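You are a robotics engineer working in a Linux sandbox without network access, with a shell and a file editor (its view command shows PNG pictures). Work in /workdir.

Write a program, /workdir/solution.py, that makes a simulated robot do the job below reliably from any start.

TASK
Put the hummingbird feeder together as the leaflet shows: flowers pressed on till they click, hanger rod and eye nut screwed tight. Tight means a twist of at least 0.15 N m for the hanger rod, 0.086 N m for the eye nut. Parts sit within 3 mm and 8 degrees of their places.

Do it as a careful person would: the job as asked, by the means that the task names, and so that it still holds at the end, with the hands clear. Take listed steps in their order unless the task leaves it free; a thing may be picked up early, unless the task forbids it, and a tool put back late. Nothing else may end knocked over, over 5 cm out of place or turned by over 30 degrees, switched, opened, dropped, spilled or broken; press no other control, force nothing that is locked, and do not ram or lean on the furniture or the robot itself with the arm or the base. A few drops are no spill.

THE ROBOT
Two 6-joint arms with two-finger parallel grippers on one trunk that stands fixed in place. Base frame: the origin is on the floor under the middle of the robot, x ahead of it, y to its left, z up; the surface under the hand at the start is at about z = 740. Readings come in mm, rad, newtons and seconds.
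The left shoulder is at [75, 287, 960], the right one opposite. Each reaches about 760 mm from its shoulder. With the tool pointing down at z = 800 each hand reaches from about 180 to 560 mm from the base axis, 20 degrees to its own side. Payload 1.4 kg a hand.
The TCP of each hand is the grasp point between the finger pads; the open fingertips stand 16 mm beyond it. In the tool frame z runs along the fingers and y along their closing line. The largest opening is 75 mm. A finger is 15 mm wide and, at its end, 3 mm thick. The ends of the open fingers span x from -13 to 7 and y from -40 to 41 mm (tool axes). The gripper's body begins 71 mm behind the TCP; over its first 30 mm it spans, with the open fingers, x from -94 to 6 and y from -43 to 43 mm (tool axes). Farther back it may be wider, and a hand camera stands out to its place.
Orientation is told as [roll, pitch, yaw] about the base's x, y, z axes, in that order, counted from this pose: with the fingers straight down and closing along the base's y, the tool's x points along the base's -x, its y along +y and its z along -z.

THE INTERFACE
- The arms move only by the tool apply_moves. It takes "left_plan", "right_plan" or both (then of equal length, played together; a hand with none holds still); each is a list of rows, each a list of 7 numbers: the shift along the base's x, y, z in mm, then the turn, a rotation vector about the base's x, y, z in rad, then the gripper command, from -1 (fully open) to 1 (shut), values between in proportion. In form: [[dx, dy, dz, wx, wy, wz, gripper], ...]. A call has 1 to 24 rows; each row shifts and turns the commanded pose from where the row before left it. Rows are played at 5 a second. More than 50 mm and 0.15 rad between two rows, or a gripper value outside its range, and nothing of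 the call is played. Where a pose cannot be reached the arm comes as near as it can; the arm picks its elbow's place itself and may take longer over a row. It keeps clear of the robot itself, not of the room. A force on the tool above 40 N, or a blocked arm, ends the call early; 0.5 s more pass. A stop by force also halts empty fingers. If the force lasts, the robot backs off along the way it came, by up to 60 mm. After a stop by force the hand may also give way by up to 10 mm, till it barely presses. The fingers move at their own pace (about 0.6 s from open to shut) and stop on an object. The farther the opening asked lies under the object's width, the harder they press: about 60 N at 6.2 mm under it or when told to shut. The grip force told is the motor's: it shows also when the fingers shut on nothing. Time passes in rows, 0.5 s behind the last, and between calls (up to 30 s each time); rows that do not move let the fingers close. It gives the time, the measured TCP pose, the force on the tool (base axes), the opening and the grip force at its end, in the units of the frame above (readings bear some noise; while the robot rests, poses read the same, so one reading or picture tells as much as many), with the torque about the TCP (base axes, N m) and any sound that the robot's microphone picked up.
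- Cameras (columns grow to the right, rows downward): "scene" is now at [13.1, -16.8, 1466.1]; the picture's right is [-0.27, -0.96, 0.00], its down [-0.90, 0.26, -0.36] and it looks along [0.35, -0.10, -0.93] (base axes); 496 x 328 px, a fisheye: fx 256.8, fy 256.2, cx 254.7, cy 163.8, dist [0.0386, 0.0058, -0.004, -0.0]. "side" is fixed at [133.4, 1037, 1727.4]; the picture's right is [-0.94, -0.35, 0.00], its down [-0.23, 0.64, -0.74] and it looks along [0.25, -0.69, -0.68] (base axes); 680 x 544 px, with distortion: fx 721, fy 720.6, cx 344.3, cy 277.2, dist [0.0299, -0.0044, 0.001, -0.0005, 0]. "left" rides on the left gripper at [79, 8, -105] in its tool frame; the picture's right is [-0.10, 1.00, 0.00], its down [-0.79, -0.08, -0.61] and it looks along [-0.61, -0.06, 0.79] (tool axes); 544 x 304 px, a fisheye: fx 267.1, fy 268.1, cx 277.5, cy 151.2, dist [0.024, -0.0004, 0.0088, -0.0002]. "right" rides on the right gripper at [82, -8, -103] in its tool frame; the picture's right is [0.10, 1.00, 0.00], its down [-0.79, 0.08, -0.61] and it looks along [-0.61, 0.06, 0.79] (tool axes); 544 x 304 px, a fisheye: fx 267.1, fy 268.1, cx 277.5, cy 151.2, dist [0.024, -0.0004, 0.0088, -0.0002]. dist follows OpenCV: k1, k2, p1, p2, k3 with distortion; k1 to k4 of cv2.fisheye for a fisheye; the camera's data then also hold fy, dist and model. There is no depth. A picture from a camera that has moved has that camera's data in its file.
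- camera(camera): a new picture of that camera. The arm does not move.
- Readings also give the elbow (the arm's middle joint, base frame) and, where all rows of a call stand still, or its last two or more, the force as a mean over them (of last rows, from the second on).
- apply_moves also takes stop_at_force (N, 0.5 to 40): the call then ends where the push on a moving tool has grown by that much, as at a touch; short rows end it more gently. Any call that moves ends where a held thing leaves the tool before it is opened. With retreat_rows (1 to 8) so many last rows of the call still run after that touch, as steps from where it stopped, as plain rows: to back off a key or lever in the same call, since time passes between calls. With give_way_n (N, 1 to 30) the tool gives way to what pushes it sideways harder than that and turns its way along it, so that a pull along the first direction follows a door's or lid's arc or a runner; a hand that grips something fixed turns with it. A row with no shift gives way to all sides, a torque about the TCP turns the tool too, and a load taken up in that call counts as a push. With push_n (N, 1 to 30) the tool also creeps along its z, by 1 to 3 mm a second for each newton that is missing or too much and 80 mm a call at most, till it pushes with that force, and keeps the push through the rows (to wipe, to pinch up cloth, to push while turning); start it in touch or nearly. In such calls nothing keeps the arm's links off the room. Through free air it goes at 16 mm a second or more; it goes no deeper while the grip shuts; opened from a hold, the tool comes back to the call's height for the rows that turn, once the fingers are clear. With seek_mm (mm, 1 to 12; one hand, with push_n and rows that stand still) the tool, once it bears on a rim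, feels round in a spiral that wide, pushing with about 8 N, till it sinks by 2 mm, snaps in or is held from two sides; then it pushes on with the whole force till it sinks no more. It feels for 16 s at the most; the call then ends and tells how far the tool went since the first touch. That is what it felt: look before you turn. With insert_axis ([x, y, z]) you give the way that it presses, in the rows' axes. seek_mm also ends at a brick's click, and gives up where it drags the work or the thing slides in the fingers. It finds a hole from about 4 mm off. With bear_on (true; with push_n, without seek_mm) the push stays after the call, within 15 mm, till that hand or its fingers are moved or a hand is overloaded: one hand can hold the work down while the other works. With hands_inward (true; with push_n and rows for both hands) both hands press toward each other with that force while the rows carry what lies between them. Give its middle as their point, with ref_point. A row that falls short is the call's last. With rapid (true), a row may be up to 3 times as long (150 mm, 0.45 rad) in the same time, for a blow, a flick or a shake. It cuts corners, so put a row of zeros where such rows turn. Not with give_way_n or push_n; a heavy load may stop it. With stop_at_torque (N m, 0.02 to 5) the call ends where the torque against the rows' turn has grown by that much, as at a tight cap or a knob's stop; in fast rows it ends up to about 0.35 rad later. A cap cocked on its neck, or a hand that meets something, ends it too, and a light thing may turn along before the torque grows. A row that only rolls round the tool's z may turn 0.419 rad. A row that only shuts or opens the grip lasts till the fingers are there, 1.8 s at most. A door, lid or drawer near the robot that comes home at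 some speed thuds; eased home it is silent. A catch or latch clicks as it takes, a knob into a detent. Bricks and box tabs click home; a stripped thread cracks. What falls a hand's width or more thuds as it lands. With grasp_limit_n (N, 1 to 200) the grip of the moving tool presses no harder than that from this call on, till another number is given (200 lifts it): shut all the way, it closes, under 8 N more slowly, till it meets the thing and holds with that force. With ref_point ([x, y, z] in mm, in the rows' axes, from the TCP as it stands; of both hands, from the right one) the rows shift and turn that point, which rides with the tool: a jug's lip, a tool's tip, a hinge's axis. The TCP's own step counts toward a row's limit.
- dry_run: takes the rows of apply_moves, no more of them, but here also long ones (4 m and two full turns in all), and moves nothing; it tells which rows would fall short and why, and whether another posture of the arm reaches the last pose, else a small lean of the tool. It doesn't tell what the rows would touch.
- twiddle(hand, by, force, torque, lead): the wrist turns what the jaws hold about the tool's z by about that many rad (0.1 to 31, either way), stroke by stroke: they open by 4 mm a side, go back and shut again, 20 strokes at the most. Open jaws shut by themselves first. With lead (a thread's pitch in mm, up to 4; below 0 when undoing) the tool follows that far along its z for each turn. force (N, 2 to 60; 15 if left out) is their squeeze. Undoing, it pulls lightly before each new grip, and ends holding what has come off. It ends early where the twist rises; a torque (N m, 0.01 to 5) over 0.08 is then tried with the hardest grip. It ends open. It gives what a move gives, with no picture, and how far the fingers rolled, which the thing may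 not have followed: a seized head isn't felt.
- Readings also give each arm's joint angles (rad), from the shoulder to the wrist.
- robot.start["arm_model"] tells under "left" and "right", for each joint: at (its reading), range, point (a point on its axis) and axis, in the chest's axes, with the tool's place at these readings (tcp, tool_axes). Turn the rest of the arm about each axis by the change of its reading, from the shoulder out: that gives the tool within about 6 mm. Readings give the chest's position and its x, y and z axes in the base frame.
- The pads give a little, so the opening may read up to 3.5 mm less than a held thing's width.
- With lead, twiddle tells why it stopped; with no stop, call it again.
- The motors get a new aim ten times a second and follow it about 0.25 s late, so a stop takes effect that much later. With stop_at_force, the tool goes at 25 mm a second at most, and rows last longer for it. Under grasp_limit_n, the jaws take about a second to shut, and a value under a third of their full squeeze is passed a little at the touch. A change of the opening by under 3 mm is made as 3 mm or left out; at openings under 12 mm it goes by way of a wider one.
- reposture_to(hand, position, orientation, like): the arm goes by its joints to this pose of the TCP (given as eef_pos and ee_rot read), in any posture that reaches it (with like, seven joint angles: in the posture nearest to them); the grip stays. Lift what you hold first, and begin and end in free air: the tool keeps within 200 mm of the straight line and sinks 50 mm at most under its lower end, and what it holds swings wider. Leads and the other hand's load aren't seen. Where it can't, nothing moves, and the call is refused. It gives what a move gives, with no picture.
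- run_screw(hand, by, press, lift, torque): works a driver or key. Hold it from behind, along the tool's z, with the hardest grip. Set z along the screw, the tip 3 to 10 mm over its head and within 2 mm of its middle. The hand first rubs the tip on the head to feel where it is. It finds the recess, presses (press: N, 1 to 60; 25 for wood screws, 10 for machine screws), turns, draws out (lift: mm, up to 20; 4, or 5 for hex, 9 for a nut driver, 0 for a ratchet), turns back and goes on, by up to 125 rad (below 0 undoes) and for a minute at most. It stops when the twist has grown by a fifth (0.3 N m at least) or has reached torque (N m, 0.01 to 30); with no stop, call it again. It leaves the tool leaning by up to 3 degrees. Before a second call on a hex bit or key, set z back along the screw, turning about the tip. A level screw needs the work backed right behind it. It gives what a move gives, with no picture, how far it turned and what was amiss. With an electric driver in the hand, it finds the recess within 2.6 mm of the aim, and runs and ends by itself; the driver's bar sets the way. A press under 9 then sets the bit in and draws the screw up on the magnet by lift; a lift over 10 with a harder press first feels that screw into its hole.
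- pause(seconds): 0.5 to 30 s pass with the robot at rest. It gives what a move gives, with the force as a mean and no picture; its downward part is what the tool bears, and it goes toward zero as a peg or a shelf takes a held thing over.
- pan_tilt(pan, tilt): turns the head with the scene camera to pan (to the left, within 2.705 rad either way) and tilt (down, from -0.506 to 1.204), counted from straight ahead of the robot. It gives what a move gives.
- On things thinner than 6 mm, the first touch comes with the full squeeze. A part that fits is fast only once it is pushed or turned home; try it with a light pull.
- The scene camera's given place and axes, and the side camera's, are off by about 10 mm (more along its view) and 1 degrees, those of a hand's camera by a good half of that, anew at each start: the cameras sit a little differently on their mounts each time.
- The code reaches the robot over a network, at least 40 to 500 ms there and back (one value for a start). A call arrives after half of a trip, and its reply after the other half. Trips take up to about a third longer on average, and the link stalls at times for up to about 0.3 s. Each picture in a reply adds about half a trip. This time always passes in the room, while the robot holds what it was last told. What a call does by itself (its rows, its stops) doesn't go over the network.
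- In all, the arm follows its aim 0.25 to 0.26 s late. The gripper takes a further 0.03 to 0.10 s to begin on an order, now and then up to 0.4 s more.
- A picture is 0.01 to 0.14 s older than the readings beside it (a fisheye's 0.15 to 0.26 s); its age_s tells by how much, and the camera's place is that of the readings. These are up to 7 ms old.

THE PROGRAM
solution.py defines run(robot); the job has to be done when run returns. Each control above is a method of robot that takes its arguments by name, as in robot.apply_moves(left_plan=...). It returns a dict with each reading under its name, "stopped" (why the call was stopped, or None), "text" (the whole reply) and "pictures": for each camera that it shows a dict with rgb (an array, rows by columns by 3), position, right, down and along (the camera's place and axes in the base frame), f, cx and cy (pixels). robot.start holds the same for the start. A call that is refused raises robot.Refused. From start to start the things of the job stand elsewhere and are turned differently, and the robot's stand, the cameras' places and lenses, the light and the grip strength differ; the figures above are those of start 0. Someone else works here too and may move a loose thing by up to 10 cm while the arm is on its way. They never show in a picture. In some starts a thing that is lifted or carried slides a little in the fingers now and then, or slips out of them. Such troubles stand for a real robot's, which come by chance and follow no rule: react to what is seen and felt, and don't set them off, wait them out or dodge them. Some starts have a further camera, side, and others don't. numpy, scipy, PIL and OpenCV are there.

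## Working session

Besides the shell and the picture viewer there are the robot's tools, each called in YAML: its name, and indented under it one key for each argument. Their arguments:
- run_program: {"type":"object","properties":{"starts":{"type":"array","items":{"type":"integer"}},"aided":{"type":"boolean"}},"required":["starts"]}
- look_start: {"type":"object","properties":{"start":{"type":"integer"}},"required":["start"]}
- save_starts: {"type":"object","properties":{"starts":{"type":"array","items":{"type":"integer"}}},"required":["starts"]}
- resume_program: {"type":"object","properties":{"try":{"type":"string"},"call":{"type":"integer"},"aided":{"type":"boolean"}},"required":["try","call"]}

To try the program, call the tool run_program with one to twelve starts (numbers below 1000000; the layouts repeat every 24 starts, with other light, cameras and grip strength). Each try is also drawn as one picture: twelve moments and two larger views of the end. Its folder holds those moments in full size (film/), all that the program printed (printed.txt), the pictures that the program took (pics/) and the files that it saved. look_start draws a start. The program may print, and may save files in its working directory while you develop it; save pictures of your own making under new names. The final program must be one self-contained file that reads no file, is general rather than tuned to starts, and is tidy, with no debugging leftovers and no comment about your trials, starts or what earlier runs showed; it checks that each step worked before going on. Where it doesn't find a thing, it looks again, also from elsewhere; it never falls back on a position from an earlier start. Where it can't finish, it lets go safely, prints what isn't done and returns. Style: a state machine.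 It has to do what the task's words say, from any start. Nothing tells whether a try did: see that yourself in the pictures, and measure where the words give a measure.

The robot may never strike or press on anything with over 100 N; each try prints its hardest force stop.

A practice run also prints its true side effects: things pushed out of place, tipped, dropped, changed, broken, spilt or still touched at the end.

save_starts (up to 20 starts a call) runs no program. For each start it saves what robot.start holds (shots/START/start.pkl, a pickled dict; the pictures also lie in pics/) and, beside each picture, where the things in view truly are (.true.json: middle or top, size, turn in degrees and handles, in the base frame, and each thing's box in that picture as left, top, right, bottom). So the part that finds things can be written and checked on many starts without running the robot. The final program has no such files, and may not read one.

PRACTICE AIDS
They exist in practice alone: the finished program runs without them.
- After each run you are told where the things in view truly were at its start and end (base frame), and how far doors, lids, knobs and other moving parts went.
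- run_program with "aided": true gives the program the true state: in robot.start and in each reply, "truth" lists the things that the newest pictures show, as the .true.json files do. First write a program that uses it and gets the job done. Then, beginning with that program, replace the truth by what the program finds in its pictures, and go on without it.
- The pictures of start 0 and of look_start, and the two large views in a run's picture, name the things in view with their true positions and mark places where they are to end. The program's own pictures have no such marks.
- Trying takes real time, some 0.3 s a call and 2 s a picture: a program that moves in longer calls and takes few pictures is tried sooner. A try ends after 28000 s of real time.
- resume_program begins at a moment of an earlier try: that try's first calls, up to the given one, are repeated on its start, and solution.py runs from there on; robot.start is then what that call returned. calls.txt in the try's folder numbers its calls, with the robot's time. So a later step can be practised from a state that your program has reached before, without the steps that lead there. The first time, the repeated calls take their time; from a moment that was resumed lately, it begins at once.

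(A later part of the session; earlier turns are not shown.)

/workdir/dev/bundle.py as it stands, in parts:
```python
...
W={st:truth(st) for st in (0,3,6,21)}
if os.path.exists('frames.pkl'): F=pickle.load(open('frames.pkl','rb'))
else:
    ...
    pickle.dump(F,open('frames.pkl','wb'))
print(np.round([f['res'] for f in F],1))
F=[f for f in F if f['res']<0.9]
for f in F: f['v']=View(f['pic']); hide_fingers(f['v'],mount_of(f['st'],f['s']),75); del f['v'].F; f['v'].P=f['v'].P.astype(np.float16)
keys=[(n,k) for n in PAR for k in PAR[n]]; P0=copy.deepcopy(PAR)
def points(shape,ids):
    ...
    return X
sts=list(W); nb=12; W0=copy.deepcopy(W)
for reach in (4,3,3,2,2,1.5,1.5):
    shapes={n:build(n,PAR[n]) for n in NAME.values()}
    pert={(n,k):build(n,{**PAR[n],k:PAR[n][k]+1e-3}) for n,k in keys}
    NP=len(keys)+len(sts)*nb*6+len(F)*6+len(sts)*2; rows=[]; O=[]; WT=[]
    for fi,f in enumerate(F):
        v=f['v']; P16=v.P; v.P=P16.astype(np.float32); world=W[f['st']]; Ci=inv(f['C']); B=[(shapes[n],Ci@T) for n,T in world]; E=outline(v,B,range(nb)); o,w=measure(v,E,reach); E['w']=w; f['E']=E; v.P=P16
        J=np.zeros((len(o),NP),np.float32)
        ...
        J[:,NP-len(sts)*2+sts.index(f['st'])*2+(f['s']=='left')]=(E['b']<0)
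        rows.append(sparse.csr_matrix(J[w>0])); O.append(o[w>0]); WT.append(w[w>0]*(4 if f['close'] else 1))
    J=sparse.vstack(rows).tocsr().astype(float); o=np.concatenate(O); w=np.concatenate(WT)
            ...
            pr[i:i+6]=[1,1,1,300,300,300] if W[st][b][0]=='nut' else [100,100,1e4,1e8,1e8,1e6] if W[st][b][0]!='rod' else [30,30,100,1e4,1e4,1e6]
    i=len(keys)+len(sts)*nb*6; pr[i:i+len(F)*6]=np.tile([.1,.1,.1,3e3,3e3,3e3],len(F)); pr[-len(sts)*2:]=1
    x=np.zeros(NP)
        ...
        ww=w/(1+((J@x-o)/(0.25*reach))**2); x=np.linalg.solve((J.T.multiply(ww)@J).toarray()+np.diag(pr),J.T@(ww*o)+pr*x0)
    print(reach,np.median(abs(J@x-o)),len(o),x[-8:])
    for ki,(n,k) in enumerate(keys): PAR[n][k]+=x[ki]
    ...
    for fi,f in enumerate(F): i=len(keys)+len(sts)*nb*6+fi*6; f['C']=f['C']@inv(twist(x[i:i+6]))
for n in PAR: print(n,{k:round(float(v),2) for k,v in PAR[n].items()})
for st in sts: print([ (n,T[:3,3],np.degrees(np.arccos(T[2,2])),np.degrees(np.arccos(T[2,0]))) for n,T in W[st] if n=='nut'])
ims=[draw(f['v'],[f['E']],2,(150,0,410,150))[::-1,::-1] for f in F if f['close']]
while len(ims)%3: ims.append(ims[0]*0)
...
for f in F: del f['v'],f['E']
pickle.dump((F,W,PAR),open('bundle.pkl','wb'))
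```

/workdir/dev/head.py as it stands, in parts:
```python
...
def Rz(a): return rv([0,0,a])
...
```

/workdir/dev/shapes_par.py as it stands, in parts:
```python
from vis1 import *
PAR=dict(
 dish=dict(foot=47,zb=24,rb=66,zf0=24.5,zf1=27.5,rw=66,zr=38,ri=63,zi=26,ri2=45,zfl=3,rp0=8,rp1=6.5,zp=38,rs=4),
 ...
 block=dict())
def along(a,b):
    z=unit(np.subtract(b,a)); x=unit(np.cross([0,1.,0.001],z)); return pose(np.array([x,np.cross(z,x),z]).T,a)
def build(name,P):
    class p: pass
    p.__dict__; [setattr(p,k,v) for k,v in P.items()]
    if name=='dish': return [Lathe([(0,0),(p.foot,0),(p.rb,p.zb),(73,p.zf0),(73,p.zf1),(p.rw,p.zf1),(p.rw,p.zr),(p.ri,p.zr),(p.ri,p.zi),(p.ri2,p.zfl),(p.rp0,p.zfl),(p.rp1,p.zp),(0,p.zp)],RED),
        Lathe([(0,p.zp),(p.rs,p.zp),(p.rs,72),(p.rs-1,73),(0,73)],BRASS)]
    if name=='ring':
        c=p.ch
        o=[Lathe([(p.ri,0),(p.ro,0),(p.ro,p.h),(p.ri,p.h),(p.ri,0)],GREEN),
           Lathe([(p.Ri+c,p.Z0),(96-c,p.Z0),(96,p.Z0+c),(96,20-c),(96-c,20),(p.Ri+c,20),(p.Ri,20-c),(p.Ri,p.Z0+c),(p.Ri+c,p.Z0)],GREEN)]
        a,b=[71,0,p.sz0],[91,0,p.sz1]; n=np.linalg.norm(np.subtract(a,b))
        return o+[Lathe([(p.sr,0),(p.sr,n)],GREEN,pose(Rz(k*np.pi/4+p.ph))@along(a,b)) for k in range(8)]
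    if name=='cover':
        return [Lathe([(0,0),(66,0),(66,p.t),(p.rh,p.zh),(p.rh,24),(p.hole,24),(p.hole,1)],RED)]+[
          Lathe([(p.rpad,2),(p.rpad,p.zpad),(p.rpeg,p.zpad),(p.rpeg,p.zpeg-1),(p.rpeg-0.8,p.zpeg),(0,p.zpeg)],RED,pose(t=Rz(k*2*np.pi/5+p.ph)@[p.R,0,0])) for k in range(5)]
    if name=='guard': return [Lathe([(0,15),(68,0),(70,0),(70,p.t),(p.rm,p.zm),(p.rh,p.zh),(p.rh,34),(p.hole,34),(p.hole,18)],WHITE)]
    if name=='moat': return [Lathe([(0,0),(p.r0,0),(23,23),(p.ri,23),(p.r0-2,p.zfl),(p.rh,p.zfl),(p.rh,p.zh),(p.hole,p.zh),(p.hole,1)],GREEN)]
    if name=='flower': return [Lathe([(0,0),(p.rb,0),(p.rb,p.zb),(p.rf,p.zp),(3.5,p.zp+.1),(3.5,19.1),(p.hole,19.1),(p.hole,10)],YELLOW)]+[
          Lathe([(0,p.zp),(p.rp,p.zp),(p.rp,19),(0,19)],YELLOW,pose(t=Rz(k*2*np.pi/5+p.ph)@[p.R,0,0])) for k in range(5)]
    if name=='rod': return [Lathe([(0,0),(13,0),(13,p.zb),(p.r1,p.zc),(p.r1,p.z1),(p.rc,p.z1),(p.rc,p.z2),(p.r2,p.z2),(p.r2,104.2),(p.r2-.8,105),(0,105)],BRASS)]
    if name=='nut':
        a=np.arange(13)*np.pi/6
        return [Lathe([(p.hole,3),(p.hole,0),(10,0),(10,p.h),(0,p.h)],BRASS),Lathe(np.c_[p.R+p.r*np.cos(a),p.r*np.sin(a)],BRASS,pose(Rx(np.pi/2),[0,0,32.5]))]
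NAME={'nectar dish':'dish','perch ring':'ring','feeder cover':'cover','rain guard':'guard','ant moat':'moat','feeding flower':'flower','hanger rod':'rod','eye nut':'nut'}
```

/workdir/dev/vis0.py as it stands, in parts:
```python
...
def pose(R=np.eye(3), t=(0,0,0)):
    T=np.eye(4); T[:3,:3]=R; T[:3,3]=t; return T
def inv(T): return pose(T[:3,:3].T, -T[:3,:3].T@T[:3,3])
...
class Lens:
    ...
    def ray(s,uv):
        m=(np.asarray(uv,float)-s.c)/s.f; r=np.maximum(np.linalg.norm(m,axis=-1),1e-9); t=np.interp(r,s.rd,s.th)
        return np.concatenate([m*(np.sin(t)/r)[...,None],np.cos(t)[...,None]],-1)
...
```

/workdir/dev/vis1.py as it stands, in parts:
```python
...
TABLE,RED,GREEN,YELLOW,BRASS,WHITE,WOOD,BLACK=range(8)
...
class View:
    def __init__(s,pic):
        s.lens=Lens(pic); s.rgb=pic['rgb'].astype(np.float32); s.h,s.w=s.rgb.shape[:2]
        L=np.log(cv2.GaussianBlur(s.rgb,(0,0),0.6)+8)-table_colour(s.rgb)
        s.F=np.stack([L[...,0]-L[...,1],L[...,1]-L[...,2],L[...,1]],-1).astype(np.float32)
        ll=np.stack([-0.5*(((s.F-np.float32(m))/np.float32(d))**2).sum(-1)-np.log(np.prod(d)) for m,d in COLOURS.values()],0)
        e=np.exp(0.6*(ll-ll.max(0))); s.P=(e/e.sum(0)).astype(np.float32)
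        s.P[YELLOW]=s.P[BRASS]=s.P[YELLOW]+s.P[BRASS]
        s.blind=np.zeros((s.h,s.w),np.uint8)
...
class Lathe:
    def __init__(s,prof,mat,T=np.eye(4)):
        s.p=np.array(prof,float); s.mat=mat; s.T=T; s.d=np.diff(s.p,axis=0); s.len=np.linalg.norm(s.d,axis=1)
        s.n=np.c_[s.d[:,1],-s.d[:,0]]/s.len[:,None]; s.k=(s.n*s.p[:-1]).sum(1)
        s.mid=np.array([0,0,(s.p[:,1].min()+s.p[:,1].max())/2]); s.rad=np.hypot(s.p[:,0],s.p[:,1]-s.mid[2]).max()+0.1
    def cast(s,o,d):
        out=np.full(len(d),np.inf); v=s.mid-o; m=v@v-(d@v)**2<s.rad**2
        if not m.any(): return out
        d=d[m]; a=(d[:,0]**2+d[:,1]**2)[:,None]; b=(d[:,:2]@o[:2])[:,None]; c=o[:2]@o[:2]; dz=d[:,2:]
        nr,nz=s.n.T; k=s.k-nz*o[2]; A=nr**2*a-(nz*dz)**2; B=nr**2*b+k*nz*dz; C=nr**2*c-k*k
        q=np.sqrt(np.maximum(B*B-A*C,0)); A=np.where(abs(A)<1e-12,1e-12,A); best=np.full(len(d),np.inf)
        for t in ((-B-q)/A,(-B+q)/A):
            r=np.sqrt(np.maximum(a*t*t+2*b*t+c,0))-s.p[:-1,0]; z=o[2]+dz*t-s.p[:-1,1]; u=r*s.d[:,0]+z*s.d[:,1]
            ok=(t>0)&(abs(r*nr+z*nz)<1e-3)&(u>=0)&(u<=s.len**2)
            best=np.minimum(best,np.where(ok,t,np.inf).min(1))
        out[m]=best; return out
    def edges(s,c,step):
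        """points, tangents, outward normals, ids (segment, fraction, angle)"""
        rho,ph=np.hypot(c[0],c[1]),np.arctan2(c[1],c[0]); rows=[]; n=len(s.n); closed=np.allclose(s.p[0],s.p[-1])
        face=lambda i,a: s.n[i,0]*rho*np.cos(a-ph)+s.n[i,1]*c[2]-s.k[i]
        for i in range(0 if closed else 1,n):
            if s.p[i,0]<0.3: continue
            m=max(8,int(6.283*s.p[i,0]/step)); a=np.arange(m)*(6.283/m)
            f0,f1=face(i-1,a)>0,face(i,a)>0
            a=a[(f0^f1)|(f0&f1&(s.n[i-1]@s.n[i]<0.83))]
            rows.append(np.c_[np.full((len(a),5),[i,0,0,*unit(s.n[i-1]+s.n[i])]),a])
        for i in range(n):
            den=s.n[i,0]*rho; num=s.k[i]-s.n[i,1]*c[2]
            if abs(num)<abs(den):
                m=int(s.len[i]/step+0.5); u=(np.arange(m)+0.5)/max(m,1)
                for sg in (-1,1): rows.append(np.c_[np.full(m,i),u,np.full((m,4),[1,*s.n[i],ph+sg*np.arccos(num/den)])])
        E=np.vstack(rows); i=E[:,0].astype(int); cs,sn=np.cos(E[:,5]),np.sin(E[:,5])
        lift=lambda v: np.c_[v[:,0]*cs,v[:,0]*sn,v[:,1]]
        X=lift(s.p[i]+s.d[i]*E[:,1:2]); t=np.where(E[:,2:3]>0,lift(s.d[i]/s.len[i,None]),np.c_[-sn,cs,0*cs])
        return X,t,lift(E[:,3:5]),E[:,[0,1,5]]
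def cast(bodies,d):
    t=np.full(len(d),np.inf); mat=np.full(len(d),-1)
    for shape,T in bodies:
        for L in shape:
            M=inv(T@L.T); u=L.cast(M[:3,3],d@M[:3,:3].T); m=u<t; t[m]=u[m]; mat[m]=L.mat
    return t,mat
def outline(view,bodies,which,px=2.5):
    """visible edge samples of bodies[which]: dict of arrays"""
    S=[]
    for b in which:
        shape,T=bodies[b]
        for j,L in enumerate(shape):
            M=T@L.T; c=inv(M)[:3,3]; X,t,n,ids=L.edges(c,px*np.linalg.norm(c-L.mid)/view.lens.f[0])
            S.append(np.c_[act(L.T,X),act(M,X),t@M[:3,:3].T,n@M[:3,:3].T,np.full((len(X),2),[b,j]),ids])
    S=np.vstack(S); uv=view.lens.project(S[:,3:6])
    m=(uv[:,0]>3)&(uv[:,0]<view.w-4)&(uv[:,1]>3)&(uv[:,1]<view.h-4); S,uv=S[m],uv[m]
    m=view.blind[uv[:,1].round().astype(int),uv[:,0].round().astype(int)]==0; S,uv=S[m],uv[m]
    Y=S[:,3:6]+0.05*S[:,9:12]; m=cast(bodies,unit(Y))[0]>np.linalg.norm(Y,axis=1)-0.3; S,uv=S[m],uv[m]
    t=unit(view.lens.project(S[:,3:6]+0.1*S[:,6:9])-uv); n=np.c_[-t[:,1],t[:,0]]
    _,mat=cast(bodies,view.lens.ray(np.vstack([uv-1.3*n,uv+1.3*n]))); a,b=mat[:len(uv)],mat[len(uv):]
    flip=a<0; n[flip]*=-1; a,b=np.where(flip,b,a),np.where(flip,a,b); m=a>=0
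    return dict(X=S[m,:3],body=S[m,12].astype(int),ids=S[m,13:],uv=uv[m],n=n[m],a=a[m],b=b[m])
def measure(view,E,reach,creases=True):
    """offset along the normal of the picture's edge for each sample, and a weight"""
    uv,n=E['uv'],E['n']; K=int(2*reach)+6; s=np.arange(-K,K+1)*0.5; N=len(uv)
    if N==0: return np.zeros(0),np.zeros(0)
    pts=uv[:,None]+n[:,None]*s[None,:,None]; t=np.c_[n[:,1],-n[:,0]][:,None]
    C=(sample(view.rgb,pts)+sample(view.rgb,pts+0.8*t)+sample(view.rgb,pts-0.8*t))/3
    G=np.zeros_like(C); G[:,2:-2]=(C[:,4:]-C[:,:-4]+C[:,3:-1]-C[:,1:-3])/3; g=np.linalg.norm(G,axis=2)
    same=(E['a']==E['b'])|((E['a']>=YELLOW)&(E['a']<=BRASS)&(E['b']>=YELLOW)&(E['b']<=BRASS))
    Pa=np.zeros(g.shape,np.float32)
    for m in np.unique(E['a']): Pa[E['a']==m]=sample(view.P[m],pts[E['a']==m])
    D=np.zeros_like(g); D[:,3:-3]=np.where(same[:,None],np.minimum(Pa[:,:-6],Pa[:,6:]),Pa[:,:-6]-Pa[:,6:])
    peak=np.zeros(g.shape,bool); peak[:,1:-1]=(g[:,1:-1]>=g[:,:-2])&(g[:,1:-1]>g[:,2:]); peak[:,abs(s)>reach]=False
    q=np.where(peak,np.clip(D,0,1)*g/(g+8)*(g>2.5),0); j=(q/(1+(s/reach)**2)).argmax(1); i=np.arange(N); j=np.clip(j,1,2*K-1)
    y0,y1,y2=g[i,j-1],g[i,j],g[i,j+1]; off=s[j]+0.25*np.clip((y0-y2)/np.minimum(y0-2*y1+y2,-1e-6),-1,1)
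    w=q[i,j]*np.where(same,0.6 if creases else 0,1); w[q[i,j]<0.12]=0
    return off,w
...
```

View /tmp/m.png

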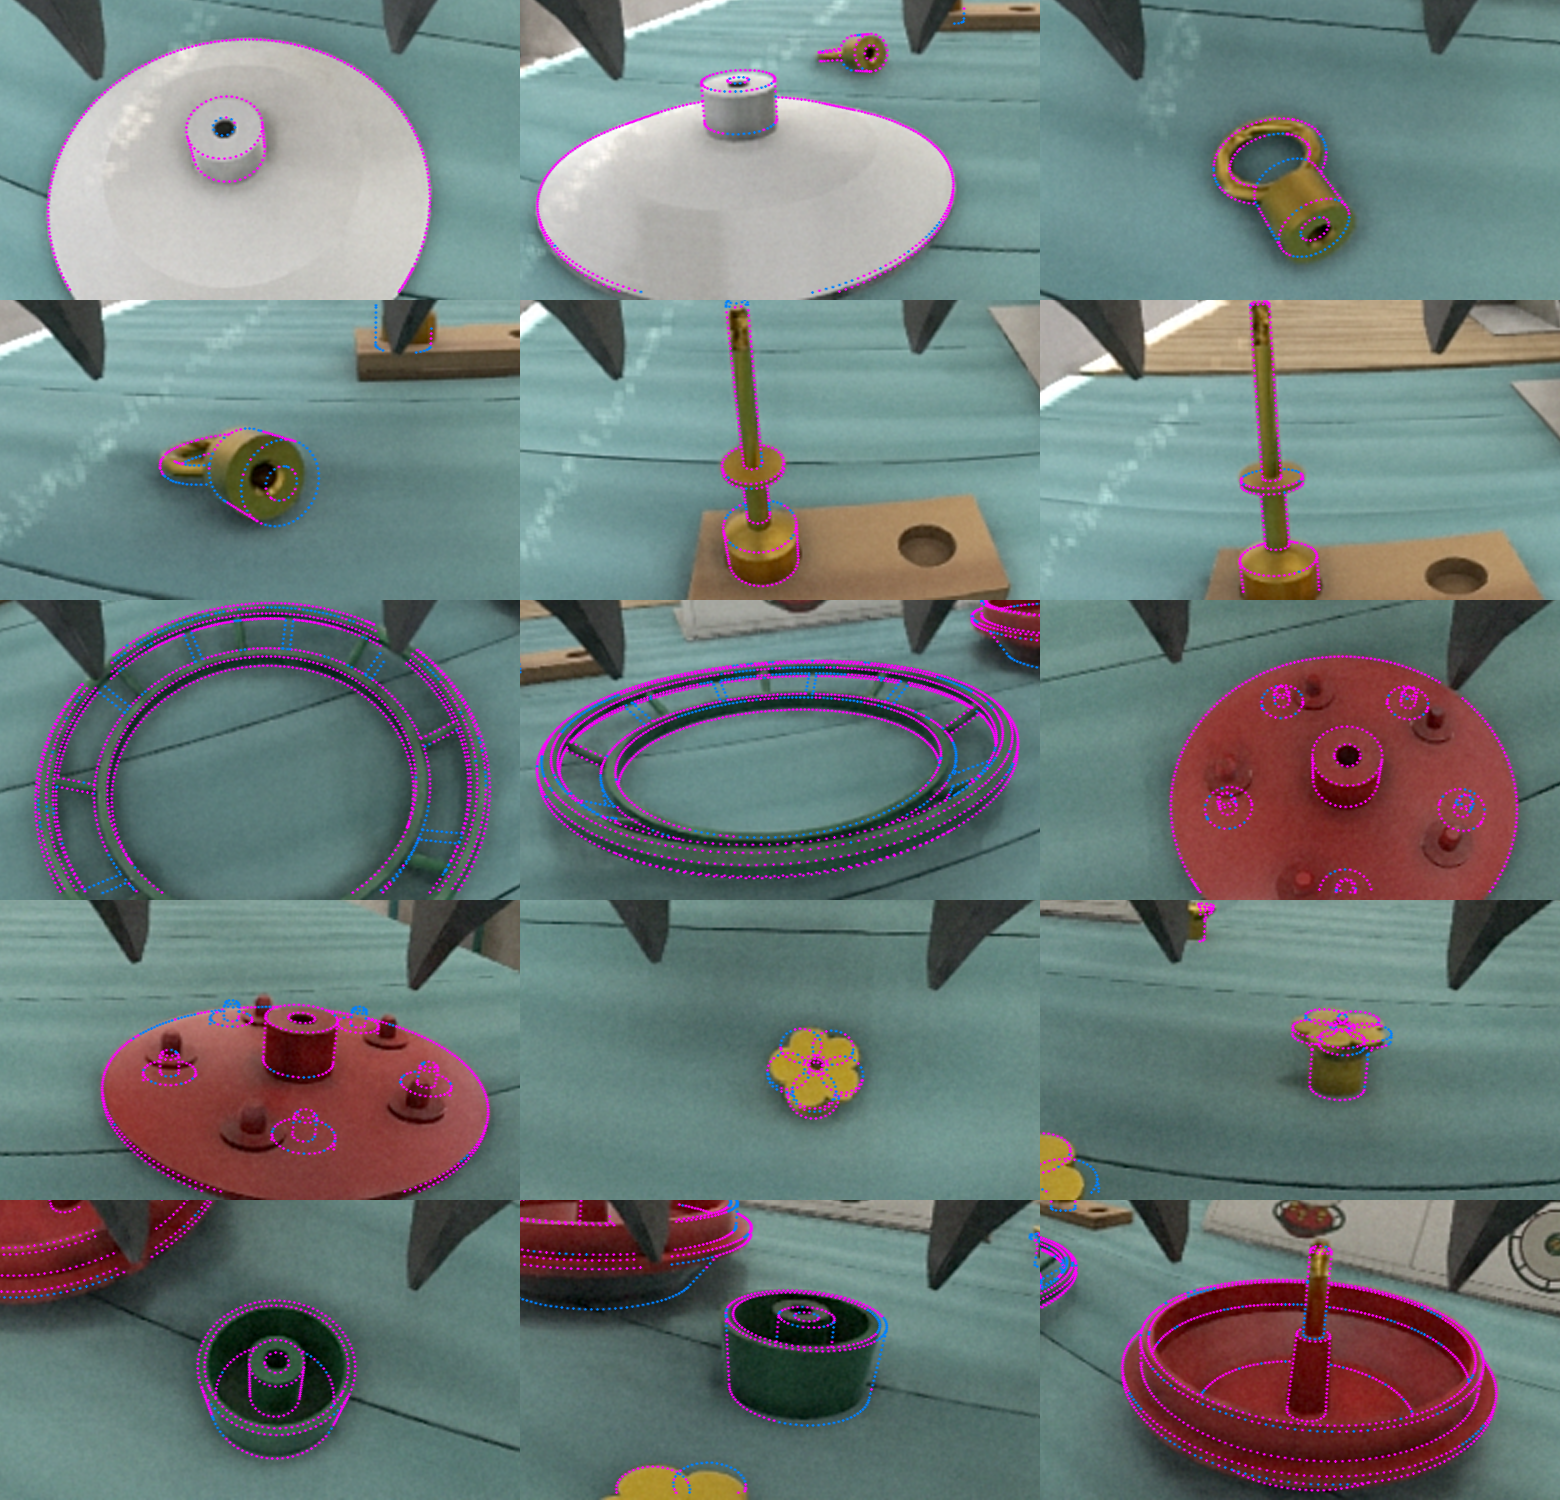

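```bash
cd /workdir/dev; python3 - <<'E'
s=open('vis1.py').read()
s=s.replace("rows=[]; n=len(s.n)","rows=[np.zeros((0,6))]; n=len(s.n)")
s=s.replace("""out=np.full(len(d),np.inf); v=s.mid-o; m=v@v-(d@v)**2<s.rad**2
        if not m.any(): return out""","""out=np.full(len(d),np.inf); seg=np.zeros(len(d),int); v=s.mid-o; m=v@v-(d@v)**2<s.rad**2
        if not m.any(): return out,seg""")
s=s.replace("best=np.full(len(d),np.inf)\n","best=np.inf\n").replace("best=np.minimum(best,np.where(ok,t,np.inf).min(1))\n        out[m]=best; return out","best=np.minimum(best,np.where(ok,t,np.inf))\n        out[m]=best.min(1); seg[m]=s.face[best.argmin(1)]; return out,seg")
s=s.replace("        s.mid=np.array","        s.face=np.cumsum(np.r_[0,(s.n[1:]*s.n[:-1]).sum(1)<0.83])\n        s.mid=np.array")
s=s.replace("""mat=np.full(len(d),-1)
    for shape,T in bodies:
        for L in shape:
            M=inv(T@L.T); u=L.cast(M[:3,3],d@M[:3,:3].T); m=u<t; t[m]=u[m]; mat[m]=L.mat
    return t,mat""","""mat=np.full(len(d),-1); face=np.full(len(d),-1); k=0
    for shape,T in bodies:
        for L in shape:
            M=inv(T@L.T); u,seg=L.cast(M[:3,3],d@M[:3,:3].T); m=u<t; t[m]=u[m]; mat[m]=L.mat; face[m]=seg[m]+k; k+=20
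    return t,mat,face""")
s=s.replace("""    _,mat=cast(bodies,view.lens.ray(np.vstack([uv-1.3*n,uv+1.3*n]))); a,b=mat[:len(uv)],mat[len(uv):]
    flip=a<0; n[flip]*=-1; a,b=np.where(flip,b,a),np.where(flip,a,b); m=a>=0
    return dict(X=S[m,:3],body=S[m,12].astype(int),ids=S[m,13:],uv=uv[m],n=n[m],a=a[m],b=b[m])""",
"""    _,mat,face=cast(bodies,view.lens.ray(np.vstack([uv+k*n for k in (-2.2,-0.25,0.25,2.2)]))); mat=mat.reshape(4,-1); face=face.reshape(4,-1); a,b=mat[1],mat[2]
    clean=(face[0]==face[1])&(face[2]==face[3]); m=np.where(a==b,clean&(face[1]!=face[2]),(mat[0]==a)&(mat[3]==b))
    flip=a<0; n[flip]*=-1; a,b=np.where(flip,b,a),np.where(flip,a,b); m&=a>=0
    return dict(X=S[m,:3],body=S[m,12].astype(int),ids=S[m,13:],uv=uv[m],n=n[m],a=a[m],b=b[m],trust=np.where(clean,1,0.3)[m])""")
s=s.replace("w=q[i,j]*np.where(same,0.6 if creases else 0,1)","w=q[i,j]*np.where(same,0.6 if creases else 0,1)*E.get('trust',1)")
open('vis1.py','w').write(s)
s=open('bundle.py').read()
s=s.replace("E=outline(v,B,range(nb));","E=outline(v,B,range(nb),2.5 if f['close'] else 4);").replace("print(np.round([f['res'] for f in F],1))","")
s=s.replace("(4,3,3,2,2,1.5,1.5)","(4,4,3,3,2,2,1.5,1.5)")
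open('bundle.py','w').write(s)
E
rm /tmp/m.png; time python3 bundle.py
```

```text
4 0.32643396094711774 105164 [-0.26 -0.37 -0.28 -0.3  -0.39 -0.46 -0.3  -0.27]
4 0.2942756492767698 106756 [-0.31 -0.36 -0.28 -0.3  -0.38 -0.45 -0.31 -0.28]
3 0.2727763327073298 107524 [-0.31 -0.33 -0.27 -0.28 -0.37 -0.44 -0.3  -0.27]
3 0.24950779154991692 103932 [-0.31 -0.34 -0.28 -0.28 -0.37 -0.44 -0.3  -0.27]
2 0.24197549574582194 103866 [-0.26 -0.29 -0.25 -0.25 -0.34 -0.39 -0.26 -0.23]
2 0.24096211112898328 103489 [-0.25 -0.28 -0.24 -0.24 -0.33 -0.38 -0.26 -0.23]
1.5 0.22577646967324458 100616 [-0.24 -0.27 -0.23 -0.23 -0.31 -0.35 -0.25 -0.22]
1.5 0.22732660131083354 101385 [-0.23 -0.26 -0.23 -0.23 -0.31 -0.34 -0.24 -0.22]
dish {'foot': 46.68, 'zb': 24.1, 'rb': 65.88, 'zf0': 20.0, 'zf1': 23.8, 'rw': 64.49, 'zr': 35.92, 'ri': 61.18, 'zi': 20.37, 'ri2': 44.43, 'zfl': 4.06, 'rp0': 8.61, 'rp1': 6.68, 'zp': 36.26, 'rs': 3.98}
ring {'ri': 66.83, 'ro': 71.17, 'h': 8.86, 'Ri': 88.63, 'Z0': 11.55, 'ch': 2.14, 'sz0': 3.46, 'sz1': 14.57, 'sr': 2.79, 'ph': 0.0}
cover {'t': 3.05, 'zh': 6.1, 'rh': 11.89, 'hole': 4.24, 'R': 43.99, 'rpad': 8.82, 'zpad': 8.05, 'rpeg': 3.35, 'zpeg': 14.83, 'ph': -0.32}
guard {'t': 3.19, 'rm': 44.99, 'zm': 14.25, 'zh': 19.01, 'rh': 11.98, 'hole': 3.0}
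moat {'r0': 20.66, 'ri': 19.63, 'rh': 8.06, 'zh': 23.78, 'hole': 3.36, 'zfl': 3.92}
flower {'rb': 7.96, 'zb': 10.96, 'rf': 13.41, 'R': 5.78, 'rp': 5.93, 'zp': 18.12, 'hole': 2.05, 'ph': 0.2}
rod {'zb': 19.09, 'zc': 24.39, 'r1': 3.99, 'z1': 49.23, 'z2': 51.51, 'rc': 9.94, 'r2': 2.95}
nut {'h': 15.21, 'R': 13.42, 'r': 2.88, 'hole': 4.16}
block {}
[('nut', array([519.7 , 384.49, 752.75]), np.float64(102.39497824258456), np.float64(89.29037820865916))]
[('nut', array([669.14,  61.59, 753.28]), np.float64(103.68880762564878), np.float64(89.93148237833496))]
[('nut', array([271.93, 244.51, 752.95]), np.float64(102.35129364306036), np.float64(87.28866991971132))]
[('nut', array([664.07, 307.04, 752.79]), np.float64(103.81576841314872), np.float64(90.13919788356479))]
real	1m10.643s
user	1m8.570s
sys	0m1.823s
```

View /tmp/m.png

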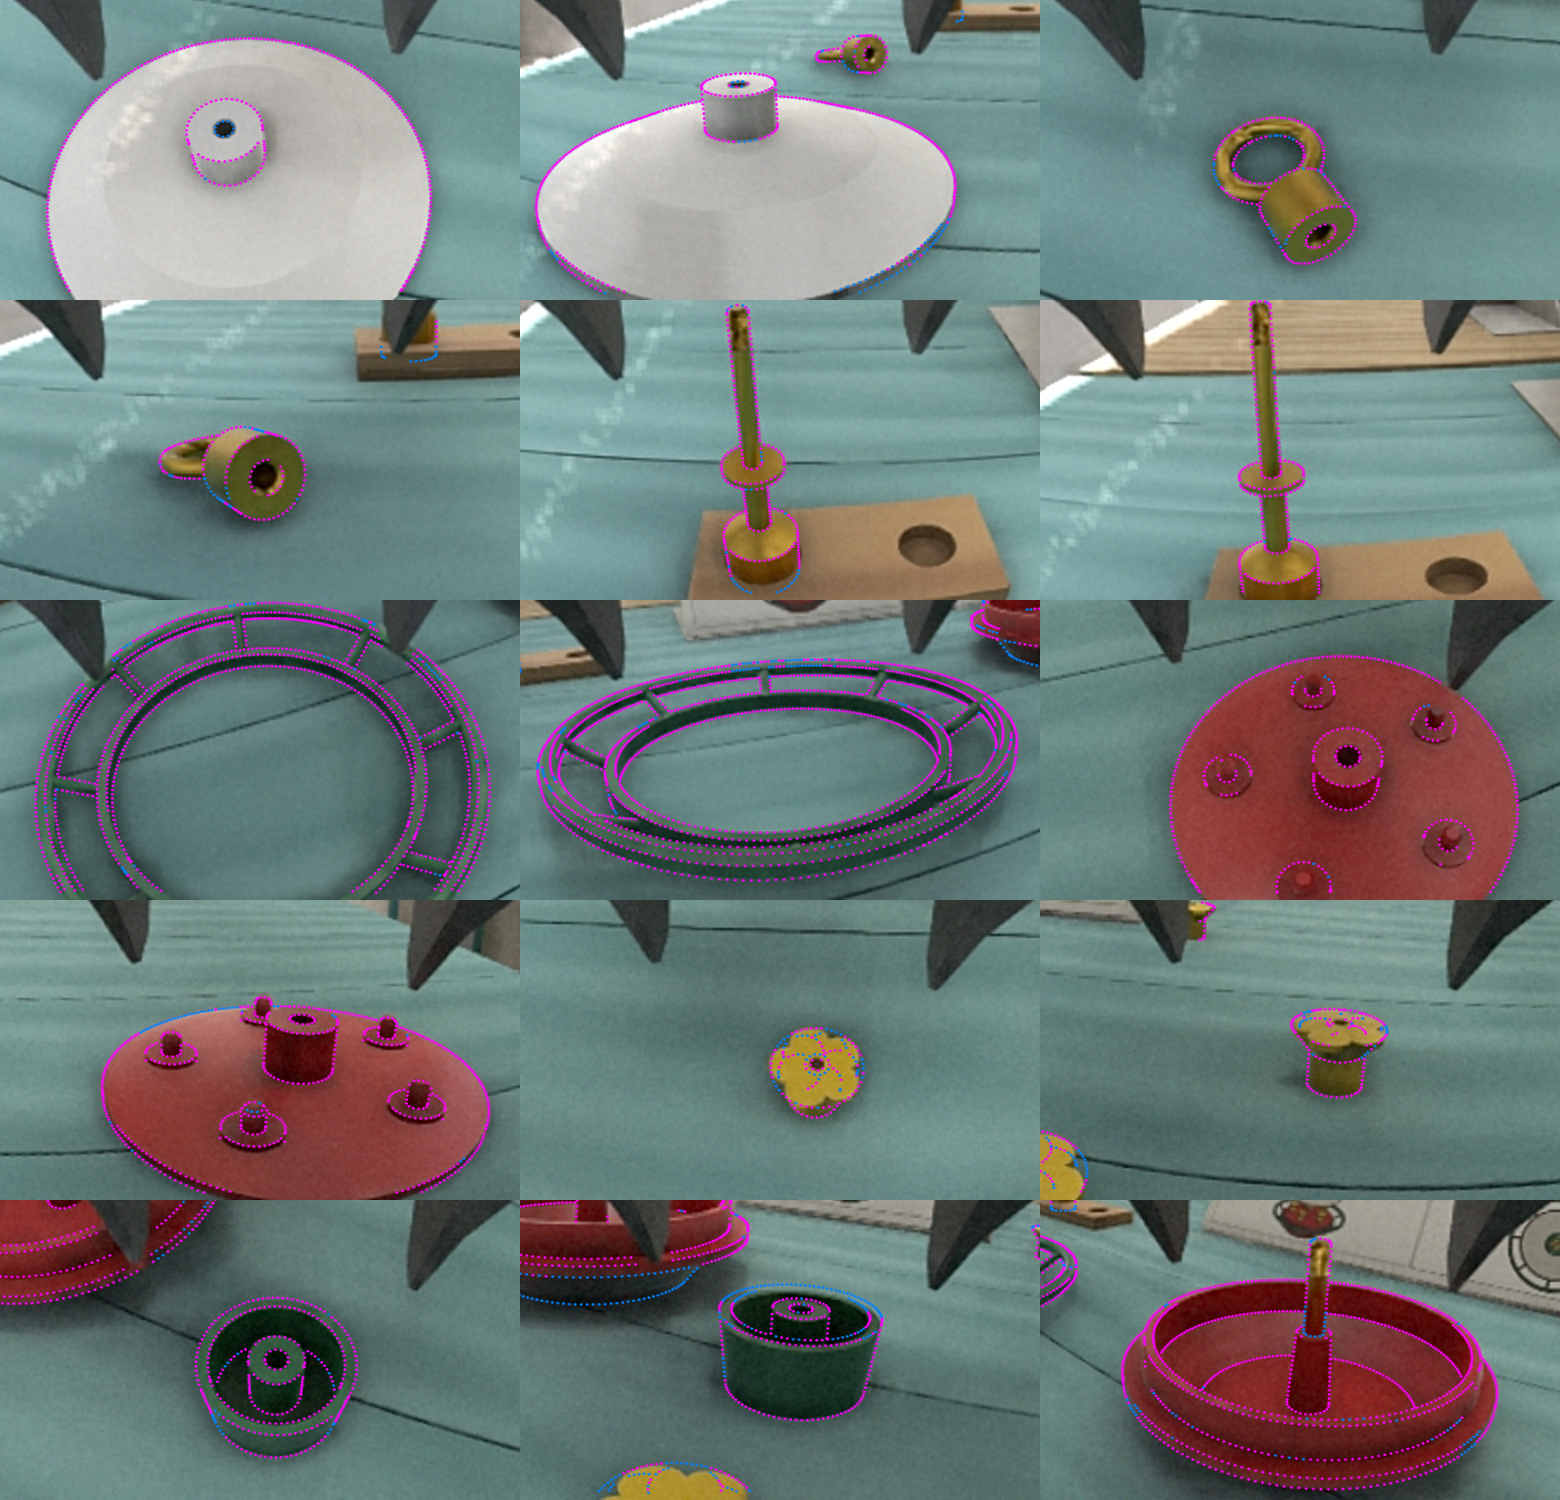

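```bash
cd /workdir/dev; python3 - <<'E'
import pickle
s=open('shapes_par.py').read()
F,W,PAR=pickle.load(open('bundle.pkl','rb'))
PAR={n:{k:round(float(v),2) for k,v in P.items()} for n,P in PAR.items()}
PAR['dish'].update(RO=73,zb=19.5,rb=63); PAR['cover'].update(RO=66); PAR['guard'].update(RO=70); PAR['ring'].update(RO=96,ZT=20); PAR['moat'].update(RO=22.6,ZT=22,zh=23); PAR['nut'].update(ZC=32,R=14)
PAR['flower']=dict(rb=8,zb=11,rf=11.3,R=8,rp=5.5,zp=17,hole=2.05,ph=0.0,ZT=18.7)
i=s.index('PAR=dict('); j=s.index('def along')
s=s[:i]+'PAR='+repr(PAR)+'\n'+s[j:]
s=s.replace("(73,p.zf0),(73,p.zf1)","(p.RO,p.zf0),(p.RO,p.zf1)").replace("(66,0),(66,p.t)","(p.RO,0),(p.RO,p.t)").replace("(70,0),(70,p.t)","(p.RO,0),(p.RO,p.t)")
s=s.replace("(96-c,p.Z0),(96,p.Z0+c),(96,20-c),(96-c,20),(p.Ri+c,20),(p.Ri,20-c)","(p.RO-c,p.Z0),(p.RO,p.Z0+c),(p.RO,p.ZT-c),(p.RO-c,p.ZT),(p.Ri+c,p.ZT),(p.Ri,p.ZT-c)")
s=s.replace("(23,23),(p.ri,23)","(p.RO,p.ZT),(p.ri,p.ZT)").replace("[0,0,32.5]","[0,0,p.ZC]")
s=s.replace("(3.5,19.1),(p.hole,19.1)","(3.5,p.ZT+.1),(p.hole,p.ZT+.1)").replace("(p.rp,19),(0,19)","(p.rp,p.ZT),(0,p.ZT)")
open('shapes_par.py','w').write(s)
s=open('vis1.py').read()
s=s.replace("""    _,mat,face=cast(bodies,view.lens.ray(np.vstack([uv+k*n for k in (-2.2,-0.25,0.25,2.2)]))); mat=mat.reshape(4,-1); face=face.reshape(4,-1)""",
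"""    dep,mat,face=(x.reshape(4,-1) for x in cast(bodies,view.lens.ray(np.vstack([uv+k*n for k in (-2.2,-0.25,0.25,2.2)]))))""")
s=s.replace("face[m]=seg[m]+k; k+=20","face[m]=np.where(L.plain==seg[m],9999,seg[m]+k); k+=20").replace("def __init__(s,prof,mat,T=np.eye(4)):\n","def __init__(s,prof,mat,T=np.eye(4),plain=-1):\n        s.plain=plain\n")
open('vis1.py','w').write(s)
s=open('shapes_par.py').read()
s=s.replace("(0,p.ZT)],YELLOW,pose(t=Rz(k*2*np.pi/5+p.ph)@[p.R,0,0]))","(0,p.ZT)],YELLOW,pose(t=Rz(k*2*np.pi/5+p.ph)@[p.R,0,0]),2)").replace("(p.hole,10)],YELLOW)","(p.hole,10)],YELLOW,plain=5)")
open('shapes_par.py','w').write(s)
for f in F: f['res']=0
pickle.dump(F,open('frames.pkl','wb')); pickle.dump(W,open('W.pkl','wb'))
s=open('bundle.py').read()
s=s.replace("W0=copy.deepcopy(W)","W0=copy.deepcopy(W); W=pickle.load(open('W.pkl','rb')); LP=np.zeros((8,4))")
s=s.replace("+len(sts)*2; rows","+len(sts)*2+32; rows")
s=s.replace("        rows.append(","""        ci=sts.index(f['st'])*2+(f['s']=='left'); m_=(E['uv']-v.lens.c); i0=NP-40+ci*4
        J[:,i0]=(m_*E['n']).sum(1)*1e-2; J[:,i0+1:i0+3]=E['n']; J[:,i0+3]=(m_*E['n']).sum(1)*((m_/267)**2).sum(1)*1e-2
        rows.append(""")
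s=s.replace("pr[-len(sts)*2:]=1","pr[-40:]=1").replace("len(o),x[-8:])","len(o),x[-8:]); LP=x[-40:-8].reshape(8,4)")
s=s.replace("for n in PAR: print(n","print(LP)\nfor n in PAR: print(n").replace("(4,4,3,3,2,2,1.5,1.5)","(3,3,2,2,1.5,1.5)")
s=s.replace("keys=[(n,k)","""best=[]
for ph in np.arange(0,1.25,0.1):
    sh=build('flower',{**PAR['flower'],'ph':ph}); sc=0; W_=pickle.load(open('W.pkl','rb'))
    for f in F:
        if f['close'] and f['s']=='right':
            v=f['v']; v.P=v.P.astype(np.float32); B=[(sh,inv(f['C'])@T) for n,T in W_[0] if n=='flower']; E=outline(v,B,range(5)); o,w=measure(v,E,2); sc+=(w*np.exp(-o*o)).sum()
    best.append((round(sc),ph))
print(best); PAR['flower']['ph']=max(best)[1]
keys=[(n,k)""")
s=s.replace("for f in F if f['close']]","for f in F if f['close']][10:13]")
open('bundle.py','w').write(s)
E
rm /tmp/m.png; time python3 bundle.py | sed 's/np.float64//g'
```

```text
[(225, (0.0)), (214, (0.1)), (208, (0.2)), (207, (0.30000000000000004)), (202, (0.4)), (210, (0.5)), (226, (0.6000000000000001)), (242, (0.7000000000000001)), (277, (0.8)), (325, (0.9)), (324, (1.0)), (273, (1.1)), (241, (1.2000000000000002))]
3 0.23998896026600738 106166 [-0.19 -0.22 -0.2  -0.21 -0.3  -0.37 -0.22 -0.18]
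3 0.24311219304231702 105583 [-0.2  -0.25 -0.21 -0.23 -0.32 -0.39 -0.23 -0.2 ]
2 0.22955975104827786 102499 [-0.17 -0.22 -0.18 -0.2  -0.28 -0.35 -0.2  -0.17]
2 0.22690333191376438 102329 [-0.17 -0.21 -0.18 -0.19 -0.28 -0.34 -0.2  -0.17]
1.5 0.21533935831866613 97205 [-0.15 -0.18 -0.16 -0.17 -0.24 -0.24 -0.18 -0.15]
1.5 0.21453995639525048 97286 [-0.14 -0.18 -0.16 -0.17 -0.24 -0.22 -0.18 -0.15]
[[-0.01 -0.41  0.05 -0.07]
 [ 0.05 -0.39 -0.97 -0.03]
 [ 0.11 -0.34  0.19 -0.06]
 [ 0.17 -0.22 -0.21  0.01]
 [ 0.07 -0.69  1.12 -0.09]
 [ 0.07 -0.14  1.23 -0.05]
 [ 0.23 -0.34 -0.13 -0.09]
 [ 0.18 -0.5  -0.16 -0.07]]
dish {'foot': 46.59, 'zb': 19.49, 'rb': 63.01, 'zf0': 19.74, 'zf1': 23.68, 'rw': 64.39, 'zr': 35.61, 'ri': 61.17, 'zi': 20.14, 'ri2': 44.4, 'zfl': 3.87, 'rp0': 8.61, 'rp1': 6.68, 'zp': 35.82, 'rs': 3.91, 'RO': 72.85}
ring {'ri': 66.81, 'ro': 71.15, 'h': 8.45, 'Ri': 88.74, 'Z0': 11.37, 'ch': 2.06, 'sz0': 3.31, 'sz1': 14.49, 'sr': 2.63, 'ph': 0.0, 'RO': 96.02, 'ZT': 19.46}
cover {'t': 3.0, 'zh': 6.04, 'rh': 11.87, 'hole': 4.24, 'R': 43.98, 'rpad': 8.79, 'zpad': 7.97, 'rpeg': 3.33, 'zpeg': 14.58, 'ph': -0.32, 'RO': 65.89}
guard {'t': 2.74, 'rm': 44.53, 'zm': 13.83, 'zh': 18.62, 'rh': 11.91, 'hole': 2.85, 'RO': 70.13}
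moat {'r0': 20.75, 'ri': 19.72, 'rh': 8.07, 'zh': 23.24, 'hole': 3.39, 'zfl': 3.33, 'RO': 22.92, 'ZT': 21.26}
flower {'rb': 7.87, 'zb': 9.13, 'rf': 12.26, 'R': 7.28, 'rp': 6.28, 'zp': 17.45, 'hole': 1.76, 'ph': 0.94, 'ZT': 18.27}
rod {'zb': 19.18, 'zc': 24.56, 'r1': 3.95, 'z1': 49.6, 'z2': 51.8, 'rc': 9.85, 'r2': 2.89}
nut {'h': 15.22, 'R': 13.36, 'r': 2.77, 'hole': 4.17, 'ZC': 33.04}
block {}
[('nut', array([519.89, 384.61, 752.64]), (102.11718367508965), (89.47785480486193))]
[('nut', array([669.16,  61.6 , 753.05]), (103.34678168197317), (89.83090125679541))]
[('nut', array([272.19, 244.6 , 753.06]), (103.70916777313889), (89.28616059104857))]
[('nut', array([664.12, 306.97, 752.7 ]), (103.38564131557523), (89.5966176073343))]
real	0m59.622s
user	0m57.697s
sys	0m2.002s
```

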